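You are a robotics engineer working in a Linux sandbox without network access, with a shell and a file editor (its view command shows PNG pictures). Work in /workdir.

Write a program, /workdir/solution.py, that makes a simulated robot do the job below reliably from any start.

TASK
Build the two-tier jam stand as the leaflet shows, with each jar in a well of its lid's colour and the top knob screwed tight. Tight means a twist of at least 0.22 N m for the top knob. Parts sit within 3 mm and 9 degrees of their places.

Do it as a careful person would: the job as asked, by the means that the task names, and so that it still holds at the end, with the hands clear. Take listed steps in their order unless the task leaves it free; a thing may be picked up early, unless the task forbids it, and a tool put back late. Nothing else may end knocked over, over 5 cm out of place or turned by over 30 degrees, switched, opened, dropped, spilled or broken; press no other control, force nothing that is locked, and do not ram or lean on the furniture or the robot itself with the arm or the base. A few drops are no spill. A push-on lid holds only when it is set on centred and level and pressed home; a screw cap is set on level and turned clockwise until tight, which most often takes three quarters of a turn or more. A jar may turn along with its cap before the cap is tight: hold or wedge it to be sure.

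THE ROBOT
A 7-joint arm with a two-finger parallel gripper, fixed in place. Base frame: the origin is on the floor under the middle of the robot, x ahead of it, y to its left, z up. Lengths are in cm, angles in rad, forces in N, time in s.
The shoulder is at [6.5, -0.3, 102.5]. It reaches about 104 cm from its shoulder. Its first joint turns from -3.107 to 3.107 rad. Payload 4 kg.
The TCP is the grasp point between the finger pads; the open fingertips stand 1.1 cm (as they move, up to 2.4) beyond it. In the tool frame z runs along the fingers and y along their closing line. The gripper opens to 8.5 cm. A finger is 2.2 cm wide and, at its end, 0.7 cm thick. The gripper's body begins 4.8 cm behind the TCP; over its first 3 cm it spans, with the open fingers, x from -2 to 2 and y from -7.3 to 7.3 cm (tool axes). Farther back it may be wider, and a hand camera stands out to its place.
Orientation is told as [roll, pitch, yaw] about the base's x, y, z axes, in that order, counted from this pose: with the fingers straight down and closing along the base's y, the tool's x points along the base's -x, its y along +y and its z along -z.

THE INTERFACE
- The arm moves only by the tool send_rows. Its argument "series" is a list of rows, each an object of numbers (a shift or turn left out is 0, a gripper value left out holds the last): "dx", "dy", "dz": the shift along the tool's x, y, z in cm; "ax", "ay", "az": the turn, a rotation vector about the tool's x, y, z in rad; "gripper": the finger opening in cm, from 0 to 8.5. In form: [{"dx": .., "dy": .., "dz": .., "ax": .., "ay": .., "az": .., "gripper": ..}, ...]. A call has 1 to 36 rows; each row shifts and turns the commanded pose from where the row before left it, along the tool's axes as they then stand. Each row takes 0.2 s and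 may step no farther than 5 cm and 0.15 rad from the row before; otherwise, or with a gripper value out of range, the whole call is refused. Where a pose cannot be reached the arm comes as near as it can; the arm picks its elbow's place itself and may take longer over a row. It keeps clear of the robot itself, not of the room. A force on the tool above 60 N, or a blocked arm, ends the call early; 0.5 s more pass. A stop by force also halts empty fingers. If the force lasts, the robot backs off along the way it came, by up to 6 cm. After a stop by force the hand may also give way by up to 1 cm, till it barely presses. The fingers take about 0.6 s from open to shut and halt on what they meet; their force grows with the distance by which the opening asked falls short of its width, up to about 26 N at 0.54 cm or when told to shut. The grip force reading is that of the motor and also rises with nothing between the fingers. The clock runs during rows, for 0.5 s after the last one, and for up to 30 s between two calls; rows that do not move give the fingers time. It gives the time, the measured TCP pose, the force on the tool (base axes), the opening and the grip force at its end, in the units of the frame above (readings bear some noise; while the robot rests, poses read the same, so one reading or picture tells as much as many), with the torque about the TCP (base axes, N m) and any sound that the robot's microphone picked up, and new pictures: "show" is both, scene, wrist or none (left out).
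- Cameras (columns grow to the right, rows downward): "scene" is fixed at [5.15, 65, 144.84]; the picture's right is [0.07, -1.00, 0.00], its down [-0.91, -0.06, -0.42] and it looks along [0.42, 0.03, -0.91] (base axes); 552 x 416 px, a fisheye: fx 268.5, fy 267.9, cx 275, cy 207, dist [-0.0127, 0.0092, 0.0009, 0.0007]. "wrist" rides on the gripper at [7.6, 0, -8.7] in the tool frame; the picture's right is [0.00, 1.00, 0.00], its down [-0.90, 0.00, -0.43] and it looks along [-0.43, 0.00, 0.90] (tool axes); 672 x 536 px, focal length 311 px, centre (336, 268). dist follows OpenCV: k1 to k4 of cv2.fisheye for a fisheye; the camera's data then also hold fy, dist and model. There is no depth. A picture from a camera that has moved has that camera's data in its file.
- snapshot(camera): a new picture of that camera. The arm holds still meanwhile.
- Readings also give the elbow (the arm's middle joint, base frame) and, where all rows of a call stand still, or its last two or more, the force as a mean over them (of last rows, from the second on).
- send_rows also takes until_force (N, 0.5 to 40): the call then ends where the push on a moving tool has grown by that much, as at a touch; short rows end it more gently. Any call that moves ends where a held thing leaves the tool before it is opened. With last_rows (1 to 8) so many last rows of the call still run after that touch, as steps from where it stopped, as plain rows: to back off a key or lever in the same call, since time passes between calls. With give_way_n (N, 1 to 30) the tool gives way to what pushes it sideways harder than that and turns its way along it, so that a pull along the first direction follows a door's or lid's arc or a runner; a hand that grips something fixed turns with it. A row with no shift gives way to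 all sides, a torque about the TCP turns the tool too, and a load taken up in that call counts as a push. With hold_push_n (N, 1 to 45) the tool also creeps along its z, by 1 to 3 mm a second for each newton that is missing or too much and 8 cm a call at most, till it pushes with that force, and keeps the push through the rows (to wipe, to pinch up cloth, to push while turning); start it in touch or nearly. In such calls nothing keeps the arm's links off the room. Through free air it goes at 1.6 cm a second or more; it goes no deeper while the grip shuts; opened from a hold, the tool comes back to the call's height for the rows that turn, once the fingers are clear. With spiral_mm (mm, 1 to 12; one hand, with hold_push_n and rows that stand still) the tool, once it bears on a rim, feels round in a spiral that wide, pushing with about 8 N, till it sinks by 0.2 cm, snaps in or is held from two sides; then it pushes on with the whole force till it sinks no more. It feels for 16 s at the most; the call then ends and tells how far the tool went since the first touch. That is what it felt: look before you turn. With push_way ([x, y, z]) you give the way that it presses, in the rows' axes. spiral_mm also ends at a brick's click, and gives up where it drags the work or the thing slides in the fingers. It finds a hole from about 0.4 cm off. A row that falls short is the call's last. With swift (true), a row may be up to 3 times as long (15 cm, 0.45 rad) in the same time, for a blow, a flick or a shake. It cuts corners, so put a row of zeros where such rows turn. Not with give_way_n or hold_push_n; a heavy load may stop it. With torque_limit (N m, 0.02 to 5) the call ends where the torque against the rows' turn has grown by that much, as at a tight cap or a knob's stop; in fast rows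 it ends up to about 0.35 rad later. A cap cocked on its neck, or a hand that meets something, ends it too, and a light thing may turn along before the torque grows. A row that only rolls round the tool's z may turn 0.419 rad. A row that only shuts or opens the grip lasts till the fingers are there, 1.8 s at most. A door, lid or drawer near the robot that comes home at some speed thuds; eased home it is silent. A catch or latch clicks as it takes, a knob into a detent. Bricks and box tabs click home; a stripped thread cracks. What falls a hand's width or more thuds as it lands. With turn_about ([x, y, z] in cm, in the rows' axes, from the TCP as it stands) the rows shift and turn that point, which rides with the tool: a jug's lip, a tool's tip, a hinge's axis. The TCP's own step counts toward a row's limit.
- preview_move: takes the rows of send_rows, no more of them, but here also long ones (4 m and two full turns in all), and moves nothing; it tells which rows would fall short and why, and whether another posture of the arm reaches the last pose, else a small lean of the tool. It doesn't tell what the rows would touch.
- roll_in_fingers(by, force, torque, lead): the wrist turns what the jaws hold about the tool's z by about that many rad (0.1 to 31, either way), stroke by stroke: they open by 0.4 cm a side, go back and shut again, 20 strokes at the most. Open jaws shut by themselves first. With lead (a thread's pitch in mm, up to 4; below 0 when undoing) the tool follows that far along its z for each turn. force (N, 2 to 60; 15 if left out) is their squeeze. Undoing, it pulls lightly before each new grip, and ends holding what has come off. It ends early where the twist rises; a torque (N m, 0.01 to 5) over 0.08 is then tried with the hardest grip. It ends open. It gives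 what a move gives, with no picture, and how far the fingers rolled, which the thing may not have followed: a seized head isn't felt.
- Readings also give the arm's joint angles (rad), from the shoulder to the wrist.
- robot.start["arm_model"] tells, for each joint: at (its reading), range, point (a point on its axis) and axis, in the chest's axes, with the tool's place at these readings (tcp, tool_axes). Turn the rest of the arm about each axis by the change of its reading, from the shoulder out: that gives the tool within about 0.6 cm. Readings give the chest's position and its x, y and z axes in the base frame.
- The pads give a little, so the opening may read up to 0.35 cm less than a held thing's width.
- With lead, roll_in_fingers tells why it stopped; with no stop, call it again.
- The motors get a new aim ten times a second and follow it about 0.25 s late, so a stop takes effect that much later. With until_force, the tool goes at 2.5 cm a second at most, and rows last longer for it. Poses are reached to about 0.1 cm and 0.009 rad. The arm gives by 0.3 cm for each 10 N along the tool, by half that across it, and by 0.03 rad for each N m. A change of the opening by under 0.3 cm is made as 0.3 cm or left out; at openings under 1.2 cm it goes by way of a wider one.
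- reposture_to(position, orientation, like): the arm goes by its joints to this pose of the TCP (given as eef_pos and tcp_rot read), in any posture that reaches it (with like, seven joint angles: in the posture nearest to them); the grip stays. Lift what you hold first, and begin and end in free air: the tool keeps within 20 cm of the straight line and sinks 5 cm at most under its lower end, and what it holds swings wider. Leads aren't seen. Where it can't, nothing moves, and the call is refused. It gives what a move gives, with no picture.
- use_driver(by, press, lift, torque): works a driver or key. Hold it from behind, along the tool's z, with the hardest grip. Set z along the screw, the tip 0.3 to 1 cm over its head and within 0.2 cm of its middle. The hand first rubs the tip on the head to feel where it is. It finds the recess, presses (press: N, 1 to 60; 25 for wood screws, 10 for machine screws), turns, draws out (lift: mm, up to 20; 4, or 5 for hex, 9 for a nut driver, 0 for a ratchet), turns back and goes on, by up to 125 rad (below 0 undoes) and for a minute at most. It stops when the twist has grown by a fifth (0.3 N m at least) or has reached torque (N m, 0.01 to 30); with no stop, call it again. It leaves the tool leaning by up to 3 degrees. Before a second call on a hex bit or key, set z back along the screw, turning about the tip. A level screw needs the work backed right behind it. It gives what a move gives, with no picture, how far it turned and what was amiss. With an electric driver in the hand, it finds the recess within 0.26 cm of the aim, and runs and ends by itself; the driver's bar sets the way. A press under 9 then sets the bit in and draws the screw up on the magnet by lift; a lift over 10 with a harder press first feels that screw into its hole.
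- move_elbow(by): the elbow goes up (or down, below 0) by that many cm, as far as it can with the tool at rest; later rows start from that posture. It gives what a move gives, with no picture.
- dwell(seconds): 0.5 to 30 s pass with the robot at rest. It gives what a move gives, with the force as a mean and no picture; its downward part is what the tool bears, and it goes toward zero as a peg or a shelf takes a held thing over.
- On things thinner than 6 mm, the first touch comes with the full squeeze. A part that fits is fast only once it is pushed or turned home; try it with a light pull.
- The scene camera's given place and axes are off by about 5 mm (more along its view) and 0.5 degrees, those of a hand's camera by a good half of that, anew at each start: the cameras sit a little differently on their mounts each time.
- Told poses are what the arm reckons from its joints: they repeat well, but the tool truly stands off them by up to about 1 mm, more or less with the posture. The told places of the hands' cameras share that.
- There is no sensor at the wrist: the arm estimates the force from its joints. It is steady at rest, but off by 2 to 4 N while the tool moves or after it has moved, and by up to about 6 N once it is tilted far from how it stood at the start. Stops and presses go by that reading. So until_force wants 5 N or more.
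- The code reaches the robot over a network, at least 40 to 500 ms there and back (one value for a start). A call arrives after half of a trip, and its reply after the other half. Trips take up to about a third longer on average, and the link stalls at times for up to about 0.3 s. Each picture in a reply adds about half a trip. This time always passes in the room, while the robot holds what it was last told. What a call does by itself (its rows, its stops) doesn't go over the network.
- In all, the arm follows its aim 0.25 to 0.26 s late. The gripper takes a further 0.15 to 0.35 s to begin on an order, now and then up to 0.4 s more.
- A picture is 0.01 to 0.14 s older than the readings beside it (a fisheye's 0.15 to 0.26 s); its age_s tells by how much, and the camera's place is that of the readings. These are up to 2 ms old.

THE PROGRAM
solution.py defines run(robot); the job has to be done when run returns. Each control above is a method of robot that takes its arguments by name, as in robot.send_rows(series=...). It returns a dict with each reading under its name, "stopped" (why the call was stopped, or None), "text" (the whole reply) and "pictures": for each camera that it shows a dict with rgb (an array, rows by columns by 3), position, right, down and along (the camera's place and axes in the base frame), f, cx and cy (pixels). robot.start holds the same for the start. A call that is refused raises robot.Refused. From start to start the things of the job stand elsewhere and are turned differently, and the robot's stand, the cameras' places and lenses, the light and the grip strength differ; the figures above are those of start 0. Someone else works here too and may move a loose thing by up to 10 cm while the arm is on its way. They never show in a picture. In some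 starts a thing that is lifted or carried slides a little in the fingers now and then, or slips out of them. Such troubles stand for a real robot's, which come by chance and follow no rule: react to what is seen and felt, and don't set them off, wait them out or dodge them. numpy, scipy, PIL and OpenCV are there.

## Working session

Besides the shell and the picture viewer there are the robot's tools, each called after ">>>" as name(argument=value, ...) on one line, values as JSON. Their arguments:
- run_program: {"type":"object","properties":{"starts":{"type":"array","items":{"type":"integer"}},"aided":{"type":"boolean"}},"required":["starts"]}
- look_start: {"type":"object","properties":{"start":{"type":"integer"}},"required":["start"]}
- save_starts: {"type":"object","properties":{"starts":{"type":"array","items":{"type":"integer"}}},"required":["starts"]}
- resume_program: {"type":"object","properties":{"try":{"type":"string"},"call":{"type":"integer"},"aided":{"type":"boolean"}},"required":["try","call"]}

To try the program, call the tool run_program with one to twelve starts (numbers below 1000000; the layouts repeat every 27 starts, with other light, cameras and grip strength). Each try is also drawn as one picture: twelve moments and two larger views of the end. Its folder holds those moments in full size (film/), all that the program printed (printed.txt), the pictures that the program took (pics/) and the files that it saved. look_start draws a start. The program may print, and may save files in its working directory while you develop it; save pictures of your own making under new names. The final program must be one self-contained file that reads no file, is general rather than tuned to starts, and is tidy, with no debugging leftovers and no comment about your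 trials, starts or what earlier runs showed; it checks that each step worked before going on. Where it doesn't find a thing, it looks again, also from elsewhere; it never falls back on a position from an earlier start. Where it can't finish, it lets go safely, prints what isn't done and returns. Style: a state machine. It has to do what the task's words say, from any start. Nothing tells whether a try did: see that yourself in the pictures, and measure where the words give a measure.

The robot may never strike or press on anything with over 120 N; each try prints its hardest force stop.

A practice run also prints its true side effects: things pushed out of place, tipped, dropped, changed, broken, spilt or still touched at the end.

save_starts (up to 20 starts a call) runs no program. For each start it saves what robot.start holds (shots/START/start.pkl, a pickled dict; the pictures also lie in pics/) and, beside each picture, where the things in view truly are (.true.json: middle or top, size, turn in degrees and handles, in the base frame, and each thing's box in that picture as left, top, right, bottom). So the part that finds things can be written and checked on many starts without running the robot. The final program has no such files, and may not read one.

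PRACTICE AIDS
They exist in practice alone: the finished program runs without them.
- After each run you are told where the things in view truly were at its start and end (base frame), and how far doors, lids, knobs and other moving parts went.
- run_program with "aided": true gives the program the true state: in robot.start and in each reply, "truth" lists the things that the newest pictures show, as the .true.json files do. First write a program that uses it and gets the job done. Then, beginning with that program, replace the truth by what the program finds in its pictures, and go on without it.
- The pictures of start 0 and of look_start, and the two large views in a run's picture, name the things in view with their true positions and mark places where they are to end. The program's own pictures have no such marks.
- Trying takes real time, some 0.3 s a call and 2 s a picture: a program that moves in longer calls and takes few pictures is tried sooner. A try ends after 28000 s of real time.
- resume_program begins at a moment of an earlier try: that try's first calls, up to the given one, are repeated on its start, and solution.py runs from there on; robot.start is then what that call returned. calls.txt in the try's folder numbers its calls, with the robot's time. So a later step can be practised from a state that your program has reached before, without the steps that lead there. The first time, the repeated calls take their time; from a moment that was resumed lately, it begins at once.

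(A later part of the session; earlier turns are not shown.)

View /workdir/runs/015_start0/film.png

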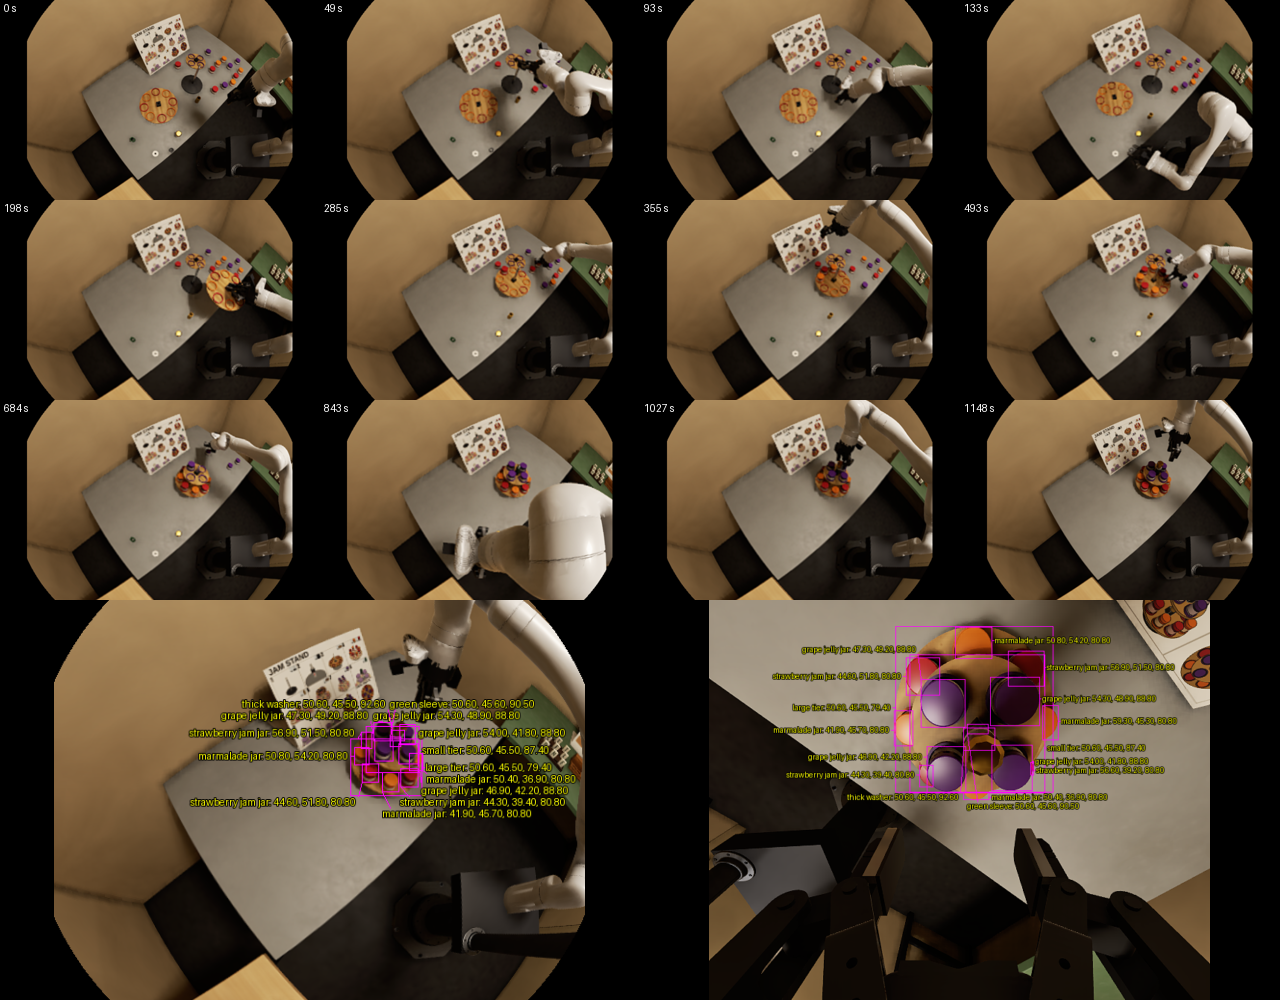

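```bash
cd /workdir && wc -l src/*.py dev/hook.py && cat src/g_task.py
```

```text
  180 src/a_base.py
  187 src/b_parts.py
  404 src/c_vision.py
  207 src/d_world.py
  474 src/e_planner.py
   99 src/f_arm.py
  285 src/g_task.py
   85 dev/hook.py
 1921 total


# ---------------------------------------------------------------- the state machine

State = Enum("State", "SURVEY SEARCH STUDY FIND_STAND CHOOSE APPROACH GRASP CARRY ALIGN LOWER "
                      "TIGHTEN RELEASE RECOVER INSPECT GIVE_UP DONE")

WIDEST_AZIMUTH = 1.75
SURVEY_RINGS = ((50.0, 108.0, 0.6), (31.0, 108.0, 0.3))  # distance, height, tilt
TIGHT = 0.3  # N m


class Builder:
    """Each state is a method that does one step, checks it and names the state that follows."""

    def __init__(self, robot):
        self.robot, self.arm, self.world = robot, Arm(robot), World()
        self.views = []  # the pictures on which the camera is calibrated
        self.job = self.plan = self.load = None
        self.visits = Counter()
        self.studied = self.tight = False

    def work(self):
        state = State.SURVEY
        while state is not State.DONE:
            self.visits[state] += 1
            if self.visits[state] > (8 if state in (State.STUDY, State.FIND_STAND) else 40) and state is not State.GIVE_UP:
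                state = State.GIVE_UP
            try:
                state = getattr(self, state.name.lower())()
            except (Halted, self.robot.Refused) as trouble:
                print(f"{state.name}: {trouble}")
                state = State.DONE if state is State.GIVE_UP else State.RECOVER

    # ------------------------------------------------------------ moves and looks

    def planner(self, without=None):
        return Planner(self.world, without)

    def go(self, pose, without=None):
        """Goes to a pose by a free route."""
        route = self.planner(without).route(self.arm.pose, pose, self.arm.width, self.load)
        if route is None:
            raise Halted("there is no free route")
        self.arm.follow(route, 2.5 if self.load else 3.3)

    def rise(self):
        """Goes up until the hand is above everything."""
        start, end = self.arm.pose, perch(self.arm.pose)
        route = self.planner().route(start, end, self.arm.width, self.load) if self.world.area is not None else None
        self.arm.follow([at_pose(start, end[2]), end] if route is None else route)

    def swing(self, pose, joints=None):
        """Goes to a pose above everything, in this posture or the plainest one."""
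        if joints is None:
            options = postures(pose)
            joints = options[np.argmin(abs(options[:, [2, 4]]).sum(1) + 9 * (abs(options) > JOINT_LIMITS).any(1))]
        self.rise()
        self.arm.reposture(pose, joints)

    def picture(self):
        view = View(self.arm.picture(), self.world.mount)
        if self.load:
            self.world.held.take_pose(self.load.out_of(view.tcp, view.tool))
        view.blockers = self.world.blockers()
        return view

    def look(self):
        view = self.picture()
        self.world.see(view)
        return view

    def fit_load(self, view):
        """Fits the held part to a picture, as it may have slid in the fingers."""
        held = self.world.held
        adjust([(held, [view])], in_fingers(view), reaches=(10, 7, 5, 3, 2, 1.5))
        self.load = held.into(view.tcp, view.tool)

    # ------------------------------------------------------------ finding things

    def survey(self):
        """Sweeps the table both ways from where the hand is, until no parts lie ahead."""
        world, arm = self.world, self.arm
        begin = float(np.clip(azimuth(arm.point), -1.3, 1.3))
        arm.follow([at_pose(arm.pose, 111.0)])
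        for direction in (1, -1):
            for step, angle in enumerate(direction * np.arange(direction * begin, WIDEST_AZIMUTH, 0.27)):
                self.swing(ring_pose(angle, *SURVEY_RINGS[(step + (direction < 0)) % 2]))
                self.views.append(self.picture())
                world.mount.learn_cast(self.views)
                world.add(detect(self.views[-1], SIZE))
                ahead = [t for t in world.loose() if t.score > 0.5 and direction * (azimuth(t.origin) - angle) > -0.1]
                if step and not ahead:
                    break
        if len(world.loose()) < 3:
            return State.GIVE_UP
        world.calibrate(self.views)
        world.map_table(self.views)
        return State.CHOOSE

    def search(self):
        return State.GIVE_UP

    def study(self):
        """Looks at the post from two sides, to learn its place and turn and to calibrate the camera."""
        world = self.world
        foot, views = world.stand[0], []
        for turn, height, tilt in ((-0.7, 97.0, 0.93), (0.7, 97.0, 0.93), (0.0, 102.0, 0.6)):
            heading = azimuth(foot.origin) + turn
            pose = np.array([*at_height(foot.origin - 8 * way(heading), height), heading, tilt])
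            if not views:
                self.swing(perch(pose))
            self.go(pose)
            views.append(self.look())
            if world.stand_is_there(views[-1]) is False:
                return State.FIND_STAND
        before = foot.copy()
        if self.views:
            world.calibrate(self.views + views, [(foot, views)])
        adjust([(foot, views)], reaches=(5, 3, 2, 1.5))
        carry_along(world.stand[1:], before, foot)
        if not world.on_stand(LARGE):
            turn_to_post(views, foot)
        self.views, self.studied = [], True
        return State.CHOOSE

    def find_stand(self):
        world = self.world
        for turn, distance in ((0, 30), (0.25, 22), (-0.25, 22)):
            foot = world.stand[0]
            self.swing(ring_pose(azimuth(foot.origin) + turn, max(radius(foot.origin) - distance, 35), 108.0, 0.7))
            view = self.picture()
            if world.stand_is_there(view):
                self.doubted = True
                return State.CARRY if self.load else State.CHOOSE
            if world.find_stand(view):
                self.studied = False
                return State.CARRY if self.load else State.CHOOSE
        return State.GIVE_UP

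    # ------------------------------------------------------------ one transfer

    def choose(self):
        world = self.world
        world.stand = world.stand or world.loose(FOOT)
        if not world.stand:
            return State.SEARCH
        if not self.studied:
            return State.STUDY
        if not open_places(world):
            return State.INSPECT
        self.job, self.plan = next_job(world)
        return State.APPROACH if self.job else State.SEARCH

    def approach(self):
        """Goes to above the part, looking again on the way, since it may have been moved."""
        world, thing, grip = self.world, self.job.thing, self.plan.grip
        planned = thing.copy()
        self.swing(perch(grip), self.plan.joints)
        self.arm.grip(OPEN)
        for stage in range(4):
            view = self.look()
            if world.stand_is_there(view) is False:
                return State.FIND_STAND
            before = thing.copy()
            if thing.kind != FOOT and view.coverage(thing) > 0.4 and rate(view, thing, 0.9) < 0.3:
                thing.take_pose(before)
                thing.score = 0.0 if stage else thing.score
            if apart(thing.origin, planned.origin) > 1.5 or thing not in world.obstacles():
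                return State.CHOOSE
            target = grip + np.array([*(thing.origin - planned.origin), 0, 0])
            if thing.kind in TIERS:
                target[3] += wrap(thing.yaw - planned.yaw, np.pi / 2)
                target = grips(thing, target[3:4], grip[4:])[0]
            if stage and apart(target, self.arm.pose) < 0.6:
                self.plan = Plan(target, self.plan.joints)
                return State.GRASP
            self.go(raised(target, hover_height(thing)))
        return State.CHOOSE

    def grasp(self):
        world, arm, job, grip = self.world, self.arm, self.job, self.plan.grip
        thing, hover = job.thing, raised(grip, hover_height(job.thing))
        arm.grip(job.width + TAKING_PLAY)
        arm.follow([hover])
        if arm.feel_down(grip, force=9) or abs(arm.grip(0) - job.width) > 0.45:
            arm.grip(job.width + TAKING_PLAY)
            arm.follow([hover])
            return State.CHOOSE
        self.load = thing.into(*tool_pose(arm.reply))
        self.load.origin[1] = 0.0
        world.take(thing)
        arm.follow([raised(grip, LIFT)], 1.0)
        return State.CARRY

    def carry(self):
        world, arm, job = self.world, self.arm, self.job
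        route = self.planner().delivery(job, self.load, arm.pose, arm.joints)
        if route is None:
            raise Halted("there is no way to the place")
        self.heading = route[-1, 3]
        if job.on_post:
            self.go(route[-1] - np.append(way(self.heading) * (1.45 * job.thing.radius + 2.4), [0, 0]))
        else:
            arm.follow(route, 2.5)
        return State.LOWER if job.kind == FOOT else State.ALIGN

    def placing(self):
        """The hand's pose that brings the load to its goal."""
        goal, heading = self.job.goal(), self.heading
        if self.job.on_post and goal.kind in TIERS:
            held = self.load.out_of(np.zeros(3), attitude(heading, self.arm.pose[4]))
            heading += wrap(goal.yaw - held.yaw, np.pi / 2)
        return placings(self.load, goal, np.array([heading]))[0]

    def align(self):
        """Looks at the load and its goal in one picture, and brings the one above the other."""
        world, job = self.world, self.job
        for _ in range(3):
            view = self.picture()
            self.fit_load(view)
            if job.base:
                if world.stand_is_there(view) is False:
                    return State.FIND_STAND
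                world.refit_post(view) if job.on_post else world.refit_tier(view, job.base)
            above = raised(self.placing(), job.rise())
            far = span(self.arm.pose, above) > 0.6
            self.arm.follow([at_pose(self.arm.pose, max(above[2], self.arm.pose[2])), above], 1.5)
            if job.on_post or not far:
                break
        return State.LOWER

    def lower(self):
        job, arm = self.job, self.arm
        place, goal = self.placing(), job.goal()
        marks = [place[2] + TABLE + z - goal.origin[2] for z in (SIZE[FOOT][1], POST_TOP)] * job.on_post
        if job.base and job.base.kind in TIERS:
            lowest = job.base.origin[2] + PLATE - TIER_PLAY * apart(goal.origin, job.base.origin)
            place = raised(place, lowest - goal.origin[2])
        touched = arm.feel_down(raised(place, 0.03), marks)
        if job.kind == KNOB and job.on_post:
            return State.TIGHTEN
        if not touched or not job.base or arm.pose[2] - place[2] < (0.6 if job.on_post else 0.25):
            return State.RELEASE
        arm.follow([raised(place, job.rise())], 1.5)
        return State.CARRY

    def tighten(self):
        for _ in range(6):
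            reply = self.robot.roll_in_fingers(by=12.0, lead=1.25, torque=TIGHT, force=25)
            self.arm.read(reply, True)
            self.picture()
        self.load = None
        self.world.put(self.job.thing, True)
        self.arm.grip(6)
        return State.INSPECT

    def release(self):
        world, arm, job = self.world, self.arm, self.job
        thing = job.thing
        thing.take_pose(self.load.out_of(*tool_pose(arm.reply)))
        goal = job.goal()
        thing.take_pose(Thing(thing.kind, goal.origin, spin(2, thing.yaw) if thing.kind in TIERS + (FOOT,) else goal.axes))
        arm.grip(job.width + LEAVING_PLAY)
        self.load = None
        world.put(thing, job.base is not None)
        arm.follow([raised(arm.pose, job.retreat())], 2.0)
        view = self.look()
        self.studied &= thing.kind != FOOT
        return State.CHOOSE

    def recover(self):
        return State.GIVE_UP

    def inspect(self):
        self.rise()
        return State.DONE

    def give_up(self):
        print("Not done")
        return State.DONE


def run(robot):
    Builder(robot).work()
```

```bash
cd /workdir && cat src/a_base.py src/b_parts.py src/f_arm.py
```

```text
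"""Builds the two-tier jam stand of the leaflet.

The hand camera finds the parts by colour, locates them by fitting their outlines and
calibrates itself on them. A planner picks hand poses that are in reach and clear of
the other things. A state machine works through the leaflet's steps and checks each.
Lengths are in cm, angles in rad, all in the robot's base frame unless said otherwise.
"""
from collections import Counter, namedtuple
from enum import Enum
from itertools import islice

import cv2
import numpy as np
from scipy.spatial.transform import Rotation

UP = np.array([0.0, 0.0, 1.0])
TABLE = 74.0
HIGH = 106.0  # a hand at this height is above everything on the table


# ---------------------------------------------------------------- geometry

def wrap(angle, period=2 * np.pi):
    return (angle + period / 2) % period - period / 2


def unit(v):
    return v / max(np.linalg.norm(v), 1e-9)


def ramp(x, low, high):
    """0 at low, 1 at high."""
    return np.clip((x - low) / (high - low), 0, 1)


def way(angle):
    """The level unit vector at this angle, or one for each of an array of angles."""
    return np.stack([np.cos(angle), np.sin(angle), np.zeros_like(angle)], -1)


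def circle(count):
    return way((np.arange(count) + 0.5) * 2 * np.pi / count)


def apart(a, b):
    """The level distance between points."""
    a, b = np.asarray(a), np.asarray(b)
    return np.hypot(a[..., 0] - b[..., 0], a[..., 1] - b[..., 1])


def bearing(a, b):
    """The direction in which b lies from a."""
    a, b = np.asarray(a), np.asarray(b)
    return np.arctan2(b[..., 1] - a[..., 1], b[..., 0] - a[..., 0])


def at_height(point, z):
    return np.array([point[0], point[1], z], float)


def combinations(*lists):
    """All ways to take one value from each list, as rows."""
    return np.stack(np.meshgrid(*lists, indexing="ij"), -1).reshape(-1, len(lists)).astype(float)


def separation(*gaps):
    """The signed distance that results from gaps along directions at right angles."""
    outside = np.sqrt(sum(np.maximum(gap, 0) ** 2 for gap in gaps))
    widest = gaps[0]
    for gap in gaps[1:]:
        widest = np.maximum(widest, gap)
    return outside + np.minimum(widest, 0)


def rot(vector):
    return Rotation.from_rotvec(vector).as_matrix()


def rotvec(matrix):
    return Rotation.from_matrix(matrix).as_rotvec()


def spin(axis, angle):
    """Rotations about a coordinate axis (0, 1 or 2), for one angle or an array of them."""
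    angle = np.asarray(angle, float)
    i, j = (axis + 1) % 3, (axis + 2) % 3
    m = np.zeros(angle.shape + (3, 3))
    m[..., axis, axis] = 1
    m[..., i, i] = m[..., j, j] = np.cos(angle)
    m[..., j, i] = np.sin(angle)
    m[..., i, j] = -np.sin(angle)
    return m


# ---------------------------------------------------------------- the robot's build

# A pose of the hand is [x, y, z, heading, tilt]: the camera is on the heading's side of the
# hand, and the fingers are swung that way from straight down by the tilt.

SHOULDER = np.array([6.0, 0.0, 102.47])
MAST = np.array([-7.7, 13.0])
UPPER_ARM, FOREARM, WRIST_TO_TCP = 42.1, 31.43, 30.95
JOINT_LIMITS = np.array([3.05, 2.2, 3.05, 2.53, 3.05, 2.04, 3.05])
FINGERS_DOWN = np.diag([-1.0, 1.0, -1.0])
OPEN, PAD = 8.5, 1.1  # the widest opening, and half the width of a finger


def azimuth(point):
    return bearing(SHOULDER, point)


def radius(point):
    return apart(point, SHOULDER)


def attitude(heading, tilt):
    """The tool's axes at this heading and tilt."""
    return spin(2, heading) @ spin(1, -np.asarray(tilt)) @ np.diag([1.0, -1.0, -1.0])


def axes_at(poses):
    return attitude(poses[..., 3], poses[..., 4])


def raised(poses, height):
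    return poses + np.multiply.outer(height, [0, 0, 1, 0, 0])


def at_pose(pose, z):
    return raised(pose, z - pose[2])


def ring_pose(angle, distance, z, tilt):
    """The pose at this azimuth and distance from the shoulder that heads outward."""
    return np.array([*at_height(SHOULDER + distance * way(angle), z), angle, tilt])


def arc(start, end):
    """A route from one pose to another that leads round the shoulder."""
    count = int(abs(azimuth(end) - azimuth(start)) / 0.5) + 2
    route = np.linspace(start, end, count)
    angles, distances = np.linspace(*[(azimuth(pose), radius(pose)) for pose in (start, end)], count).T
    route[:, :2] = (SHOULDER + distances[:, None] * way(angles))[:, :2]
    return route


def tool_pose(reply):
    turn = Rotation.from_euler("xyz", reply["tcp_rot"]).as_matrix()
    return np.array(reply["eef_pos"], float), turn @ FINGERS_DOWN


def fingertip(opening):
    """How far the fingertips stand beyond the TCP."""
    return np.sqrt(5.7 ** 2 - (opening / 2 - 0.65) ** 2) - 3.3


def hand_hulls(opening):
    """Convex pieces of the hand that its camera sees, as corner points in the tool frame."""
    gap, tip = opening / 2, fingertip(opening)
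    knuckle = combinations((-1.9, 1.9), (gap + 0.1, gap + 3.1), (tip - 4.7,))
    pad = np.vstack([combinations((-PAD, PAD), (gap, gap + 0.85), (tip,)),
                     combinations((-PAD, PAD), (gap, gap + 1.4), (tip - 1.9, tip - 3.8))])
    joint = np.vstack([combinations((-1.4, 1.4), (gap + 0.1, gap + 1.9), (tip - 3.5,)), knuckle])
    links = np.vstack([knuckle, combinations((-1.9, 1.9), (0.7, 7.3), (-7.0,))])
    right = [pad, joint, links]
    return right + [h * [1, -1, 1] for h in right] + [combinations((-2, 2), (-3.5, 3.5), (-4.8, -7.0))]


def hand_boxes(opening):
    """One half of the hand, from the fingertip to the wrist, as ranges along the tool's axes."""
    gap, tip = opening / 2, fingertip(opening)
    return np.array([[(-PAD, PAD), (gap, gap + 0.9), (tip - 1.0, tip)],
                     [(-PAD, PAD), (gap, gap + 1.35), (tip - 3.8, tip - 1.0)],
                     [(-1.95, 1.95), (gap, gap + 3.1), (-4.8, tip - 3.8)],
                     [(-2.0, 2.0), (-1.0, 6.4 + 0.22 * gap), (-10.4, -4.8)],
                     [(-5.5, 0.0), (-1.0, 2.0), (-12.4, -8.7)],
                     [(0.0, 10.2), (-1.0, 1.5), (-12.5, -8.4)],
                     [(-3.75, 3.75), (-1.0, 3.75), (-15.0, -10.4)],
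                     [(-4.5, 8.6), (-1.0, 4.6), (-17.5, -14.3)],
                     [(-4.5, 4.5), (-1.0, 4.5), (-WRIST_TO_TCP, -17.5)]])


# ---------------------------------------------------------------- the parts

RED, ORANGE, PURPLE = "red jar", "orange jar", "purple jar"
FOOT, LARGE, SMALL = "foot", "large tier", "small tier"
BLACK, BRASS, GREEN = "black sleeve", "brass sleeve", "green sleeve"
WASHER, KNOB = "washer", "top knob"
JARS, TIERS, SLEEVES = (RED, ORANGE, PURPLE), (LARGE, SMALL), (BLACK, BRASS, GREEN)
STACK = (BLACK, LARGE, BRASS, SMALL, GREEN, WASHER, KNOB)  # on the post, from the bottom up

# radius and height
SIZE = {RED: (2.07, 4.2), ORANGE: (2.07, 4.2), PURPLE: (2.07, 4.2),
        FOOT: (7.2, 20.6), LARGE: (11.5, 2.8), SMALL: (7.8, 2.8),
        BLACK: (1.23, 2.0), BRASS: (1.23, 5.2), GREEN: (1.23, 3.4),
        WASHER: (1.62, 0.8), KNOB: (1.63, 3.6)}
COUNT = {kind: 4 if kind in JARS else 1 for kind in SIZE}

FOOT_RIM, FOOT_TOP, POST_TOP = 1.0, 2.0, 17.2  # heights on the foot; the stud stands on the post
PLATE, RING = 0.7, 1.3  # heights on a tier
LID, LABEL, KNOB_HEAD = 3.2, (0.89, 2.49), (1.8, 3.1)  # heights on a jar and on the knob
POST, HUB, HOLE = 0.49, 1.24, 0.54  # half widths of the square shapes
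GLASS, STUD, STUD_TIP, SLEEVE_BORE, WASHER_BORE, KNOB_TOP = 2.06, 0.38, 0.28, 0.87, 0.5, 1.27  # radii
WELL, WELL_RING = 2.25, 2.64  # radii of a well, inside and outside
TIER_PLAY = 0.035  # the angle by which a tier can tip on the post


def wells(kind):
    """The middles of a part's wells in its own frame, each with the jar that it takes."""
    if kind == LARGE:
        return [(8.7 * way(k * np.pi / 4), (RED, ORANGE)[k % 2]) for k in range(8)]
    return [(5.0 * way(k * np.pi / 2), PURPLE) for k in range(4) if kind == SMALL]


def seat(kind):
    """The height at which a part sits on the post."""
    return TABLE + FOOT_TOP + sum(SIZE[below][1] for below in STACK[:STACK.index(kind)])


def line(a, b, count, weight):
    """Edge samples (point, tangent, weight) along a straight edge."""
    s = (np.arange(count)[:, None] + 0.5) / count
    return np.hstack([a + s * (b - a), np.tile(np.append(unit(b - a), weight), (count, 1))])


def round_edges(eye, r, z0, z1, count, middle=(0, 0, 0), bore=False, crease=0.5, low=0.4, sides=0):
    """Edge samples of a cylinder or a bore that are seen from eye.

    crease weighs the near end's rim where it meets a visible wall, low the far end's rim.
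    """
    out = circle(count)
    to_eye = (eye - middle) * [1, 1, 0]
    wall_seen = (out @ to_eye > r) != bore
    if eye[2] < (z0 + z1) / 2:
        z0, z1 = z1, z0
    cap_seen = abs(eye[2] - z0) > abs(z1 - z0)
    found = []
    for z, weight in ((z1, np.where(wall_seen, crease if cap_seen else 1.0, float(cap_seen))),
                      (z0, low * wall_seen)):
        found.append(np.column_stack([middle + r * out + z * UP, np.cross(UP, out), weight]))
    distance = np.linalg.norm(to_eye)
    if sides and distance > r + 0.15 * abs(eye[2] - z1):
        for sign in (-1, 1):
            side = middle + r * way(bearing(middle, eye) + sign * np.arccos(r / distance))
            found.append(line(side + z0 * UP, side + z1 * UP, sides, 1.0))
    found = np.vstack(found)
    return found[found[:, 6] > 0]


def wall_edge(eye, r, z, count, weight):
    """Edge samples of a line round a cylinder's wall, where it faces the eye well."""
    out = circle(count)
    out = out[out @ eye - r > 0.17 * abs(eye[2] - z)]
    return np.column_stack([r * out + z * UP, np.cross(UP, out), np.full(len(out), weight)])


def square_edges(eye, half, z0, z1, count, rim=1.0, upright=1.0, crease=0.5):
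    """Edge samples of the top rim and the upright edges of a square prism."""
    found = [np.zeros((0, 7))]
    for k in range(4):
        normal, onward = way(k * np.pi / 2), way((k + 1) * np.pi / 2)
        corner = half * (normal + onward)
        seen = eye @ normal > half, eye @ onward > half
        if rim:
            middle = half * normal + z1 * UP
            found.append(line(middle - 0.8 * half * onward, middle + 0.8 * half * onward,
                              count, rim * (crease if seen[0] else 1.0)))
        if upright and any(seen):
            found.append(line(corner + z0 * UP, corner + z1 * UP, count, upright * (crease if all(seen) else 1.0)))
    return np.vstack(found)


def outline(kind, eye):
    """Edge samples of a part as seen from eye, all in the part's own frame."""
    r, height = SIZE[kind]
    if kind in JARS:
        found = [round_edges(eye, r, LID, height - 0.05, 48, crease=0, low=0.15, sides=3)]
        found += [wall_edge(eye, GLASS, z, 48, 0.7) for z in LABEL]
    elif kind in SLEEVES:
        found = [round_edges(eye, r, 0, height, 32, low=0.3, sides=int(2 * height)),
                 round_edges(eye, SLEEVE_BORE, 0, height, 24, bore=True, crease=1, low=0)]
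    elif kind == WASHER:
        found = [round_edges(eye, r, 0, height, 40, crease=1, low=0),
                 round_edges(eye, WASHER_BORE, 0, height, 12, bore=True, crease=1, low=0)]
    elif kind == KNOB:
        found = [round_edges(eye, r, *KNOB_HEAD, 40, crease=0, low=0.5, sides=3),
                 round_edges(eye, KNOB_TOP, 0, height, 10, crease=1, low=0)]
    elif kind in TIERS:
        found = [round_edges(eye, r, 0, PLATE, 72, crease=0.3, low=0),
                 square_edges(eye, HUB, PLATE, height, 5, upright=0.5),
                 square_edges(eye, HOLE, 0, height, 2, upright=0, crease=1)]
        for middle, _ in wells(kind):
            found.append(round_edges(eye, WELL_RING, PLATE, RING, 20, middle, crease=0))
            found.append(round_edges(eye, WELL, PLATE, RING, 20, middle, bore=True, crease=0))
    else:
        found = [round_edges(eye, r, 0, FOOT_RIM, 72, crease=0, low=0.3),
                 round_edges(eye, STUD, POST_TOP + 0.5, height - 0.2, 12, crease=0, low=0, sides=8),
                 round_edges(eye, STUD_TIP, 0, height, 12, crease=1, low=0)]
    return np.vstack(found)


class Thing:
    """A part and its pose: the middle of its underside, and its axes."""

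    def __init__(self, kind, origin, axes=None, score=0.0):
        self.kind, self.score = kind, score
        self.origin = np.array(origin, float)
        self.axes = np.eye(3) if axes is None else np.array(axes, float)
        self.radius, self.height = SIZE[kind]

    def copy(self):
        return Thing(self.kind, self.origin, self.axes, self.score)

    def take_pose(self, other):
        self.origin, self.axes = other.origin.copy(), other.axes.copy()

    def point(self, local):
        return self.origin + np.asarray(local, float) @ self.axes.T

    def out_of(self, origin, axes):
        """This thing, taken from a frame with this origin and these axes into the base frame."""
        return Thing(self.kind, origin + axes @ self.origin, axes @ self.axes, self.score)

    def into(self, origin, axes):
        return self.out_of(-axes.T @ origin, axes.T)

    @property
    def middle(self):
        return self.point(self.height / 2 * UP)

    @property
    def yaw(self):
        return float(np.arctan2(self.axes[1, 0], self.axes[0, 0]))

    @property
    def lean(self):
        return float(np.arccos(np.clip(self.axes[2, 2], -1, 1)))

    def edges(self, eye):
        """Points, tangents and weights of the edges that are seen from eye."""
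        found = outline(self.kind, (eye - self.origin) @ self.axes)
        return self.point(found[:, :3]), found[:, 3:6] @ self.axes.T, found[:, 6]

    def solids(self):
        """Upright cylinders (x, y, radius, bottom, top) that enclose the thing."""
        if self.lean > 0.3:
            x, y, z = self.middle
            half = self.radius * np.sin(self.lean) + self.height / 2 * abs(np.cos(self.lean))
            return np.array([[x, y, np.hypot(self.radius, self.height / 2), z - half, z + half]])
        if self.kind == FOOT:
            shape = [(self.radius, FOOT_RIM), (4.0, 1.8), (POST * 2 ** 0.5, self.height)]
        elif self.kind in TIERS:
            shape = [(self.radius, RING), (HUB * 2 ** 0.5, self.height)]
        else:
            shape = [(self.radius, self.height)]
        x, y, z = self.origin
        return np.array([[x, y, r, z, z + top] for r, top in shape])


def solids_of(things):
    return np.vstack([np.zeros((0, 5))] + [thing.solids() for thing in things])


def carry_along(things, before, after):
    """Moves things as if they were fixed to a part that went from one pose to another."""
    for thing in things:
        thing.take_pose(thing.into(before.origin, before.axes).out_of(after.origin, after.axes))


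# ---------------------------------------------------------------- moving the arm

class Halted(Exception):
    """A move did not go as it should: the hand met something, lost its load or found no way."""


class Arm:
    """Moves the hand through poses, and keeps track of the pose that the robot was last told."""
    MOST_ROWS = 36

    def __init__(self, robot):
        self.robot, self.reply = robot, robot.start
        self.point, self.axes = tool_pose(robot.start)
        self.doubt = 1.0

    @property
    def pose(self):
        facing = azimuth(self.point)
        heading = facing + wrap(np.arctan2(self.axes[0, 1], -self.axes[1, 1]) - facing)
        return np.array([*self.point, heading, np.arctan2(self.axes[2, 0], -self.axes[2, 2])])

    @property
    def joints(self):
        return np.array(self.reply["joint angles"], float)

    @property
    def width(self):
        return float(self.reply["grip_width"])

    def read(self, reply, astray=False):
        """Takes in a reply; after a move that ended astray, the measured pose counts for more."""
        self.reply = reply
        point, axes = tool_pose(reply)
        turn = rotvec(axes @ self.axes.T)
        astray = astray or np.linalg.norm(point - self.point) > 0.4 or np.linalg.norm(turn) > 0.04
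        share = 1.0 if astray else self.doubt
        self.point, self.axes = self.point + share * (point - self.point), rot(share * turn) @ self.axes
        self.doubt = 1.0 if astray else max(share / (1 + share), 0.2)

    def send(self, poses, **options):
        """Goes through these poses, one for each row, and gives the reason if it was stopped."""
        for first in range(0, len(poses), self.MOST_ROWS):
            rows, point, axes = [], self.point, self.axes
            for pose in poses[first:first + self.MOST_ROWS]:
                step = np.append((pose[:3] - point) @ axes, rotvec(axes.T @ axes_at(pose)))
                rows.append(dict(zip(("dx", "dy", "dz", "ax", "ay", "az"), step.tolist())))
                point, axes = pose[:3], axes_at(pose)
            reply = self.robot.send_rows(series=rows, **options)
            self.point, self.axes = point, axes
            self.read(reply, bool(reply["stopped"]))
            if reply["stopped"] or np.linalg.norm(self.point - point) > 1.5:
                return reply["stopped"] or "a pose was out of reach"
        return None

    def follow(self, route, step=3.3):
        """Goes through free air along a route, easing into and out of each leg."""
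        corners, legs = [self.pose, *route], []
        for a, b in zip(corners, corners[1:]):
            if span(a, b) > 0.02:
                shares = (1 - np.cos(np.linspace(0, np.pi, int(1.6 * span(a, b) / step) + 3))) / 2
                legs.extend(a + np.outer(shares[1:], b - a))
        stop = self.send(legs)
        if stop:
            raise Halted(stop)

    def feel_down(self, end, marks=(), force=8.0):
        """Goes down to a pose, slowly near the marked heights, and tells whether it touched something."""
        start, heights = self.pose, [self.point[2]]
        while heights[-1] > end[2]:
            slow = any(-0.5 < heights[-1] - mark < 0.7 for mark in (*marks, end[2]))
            heights.append(max(heights[-1] - (0.2 if slow else 0.5), end[2]))
        return bool(self.send([at_pose(end if i else start, z) for i, z in enumerate(heights)][1:], until_force=force))

    def grip(self, opening):
        """Opens or shuts the fingers and gives the opening that they reach."""
        for _ in range(3):
            self.read(self.robot.send_rows(series=[{"gripper": float(opening)}]))
            if not opening or abs(self.width - opening) < 0.4:
                break
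        return self.width

    def reposture(self, pose, joints):
        """Goes to a pose in the posture nearest to these joint angles, or else as the arm is."""
        angles = Rotation.from_matrix(axes_at(pose) @ FINGERS_DOWN).as_euler("xyz")
        try:
            reply = self.robot.reposture_to(position=pose[:3].tolist(), orientation=angles.tolist(),
                                            like=joints.tolist())
        except self.robot.Refused:
            return self.follow(arc(self.pose, pose))
        self.point, self.axes = pose[:3].copy(), axes_at(pose)
        self.read(reply, bool(reply["stopped"]))
        if reply["stopped"]:
            raise Halted(reply["stopped"])

    def picture(self):
        self.reply = self.robot.send_rows(series=[{}], show="wrist")
        return self.reply
```

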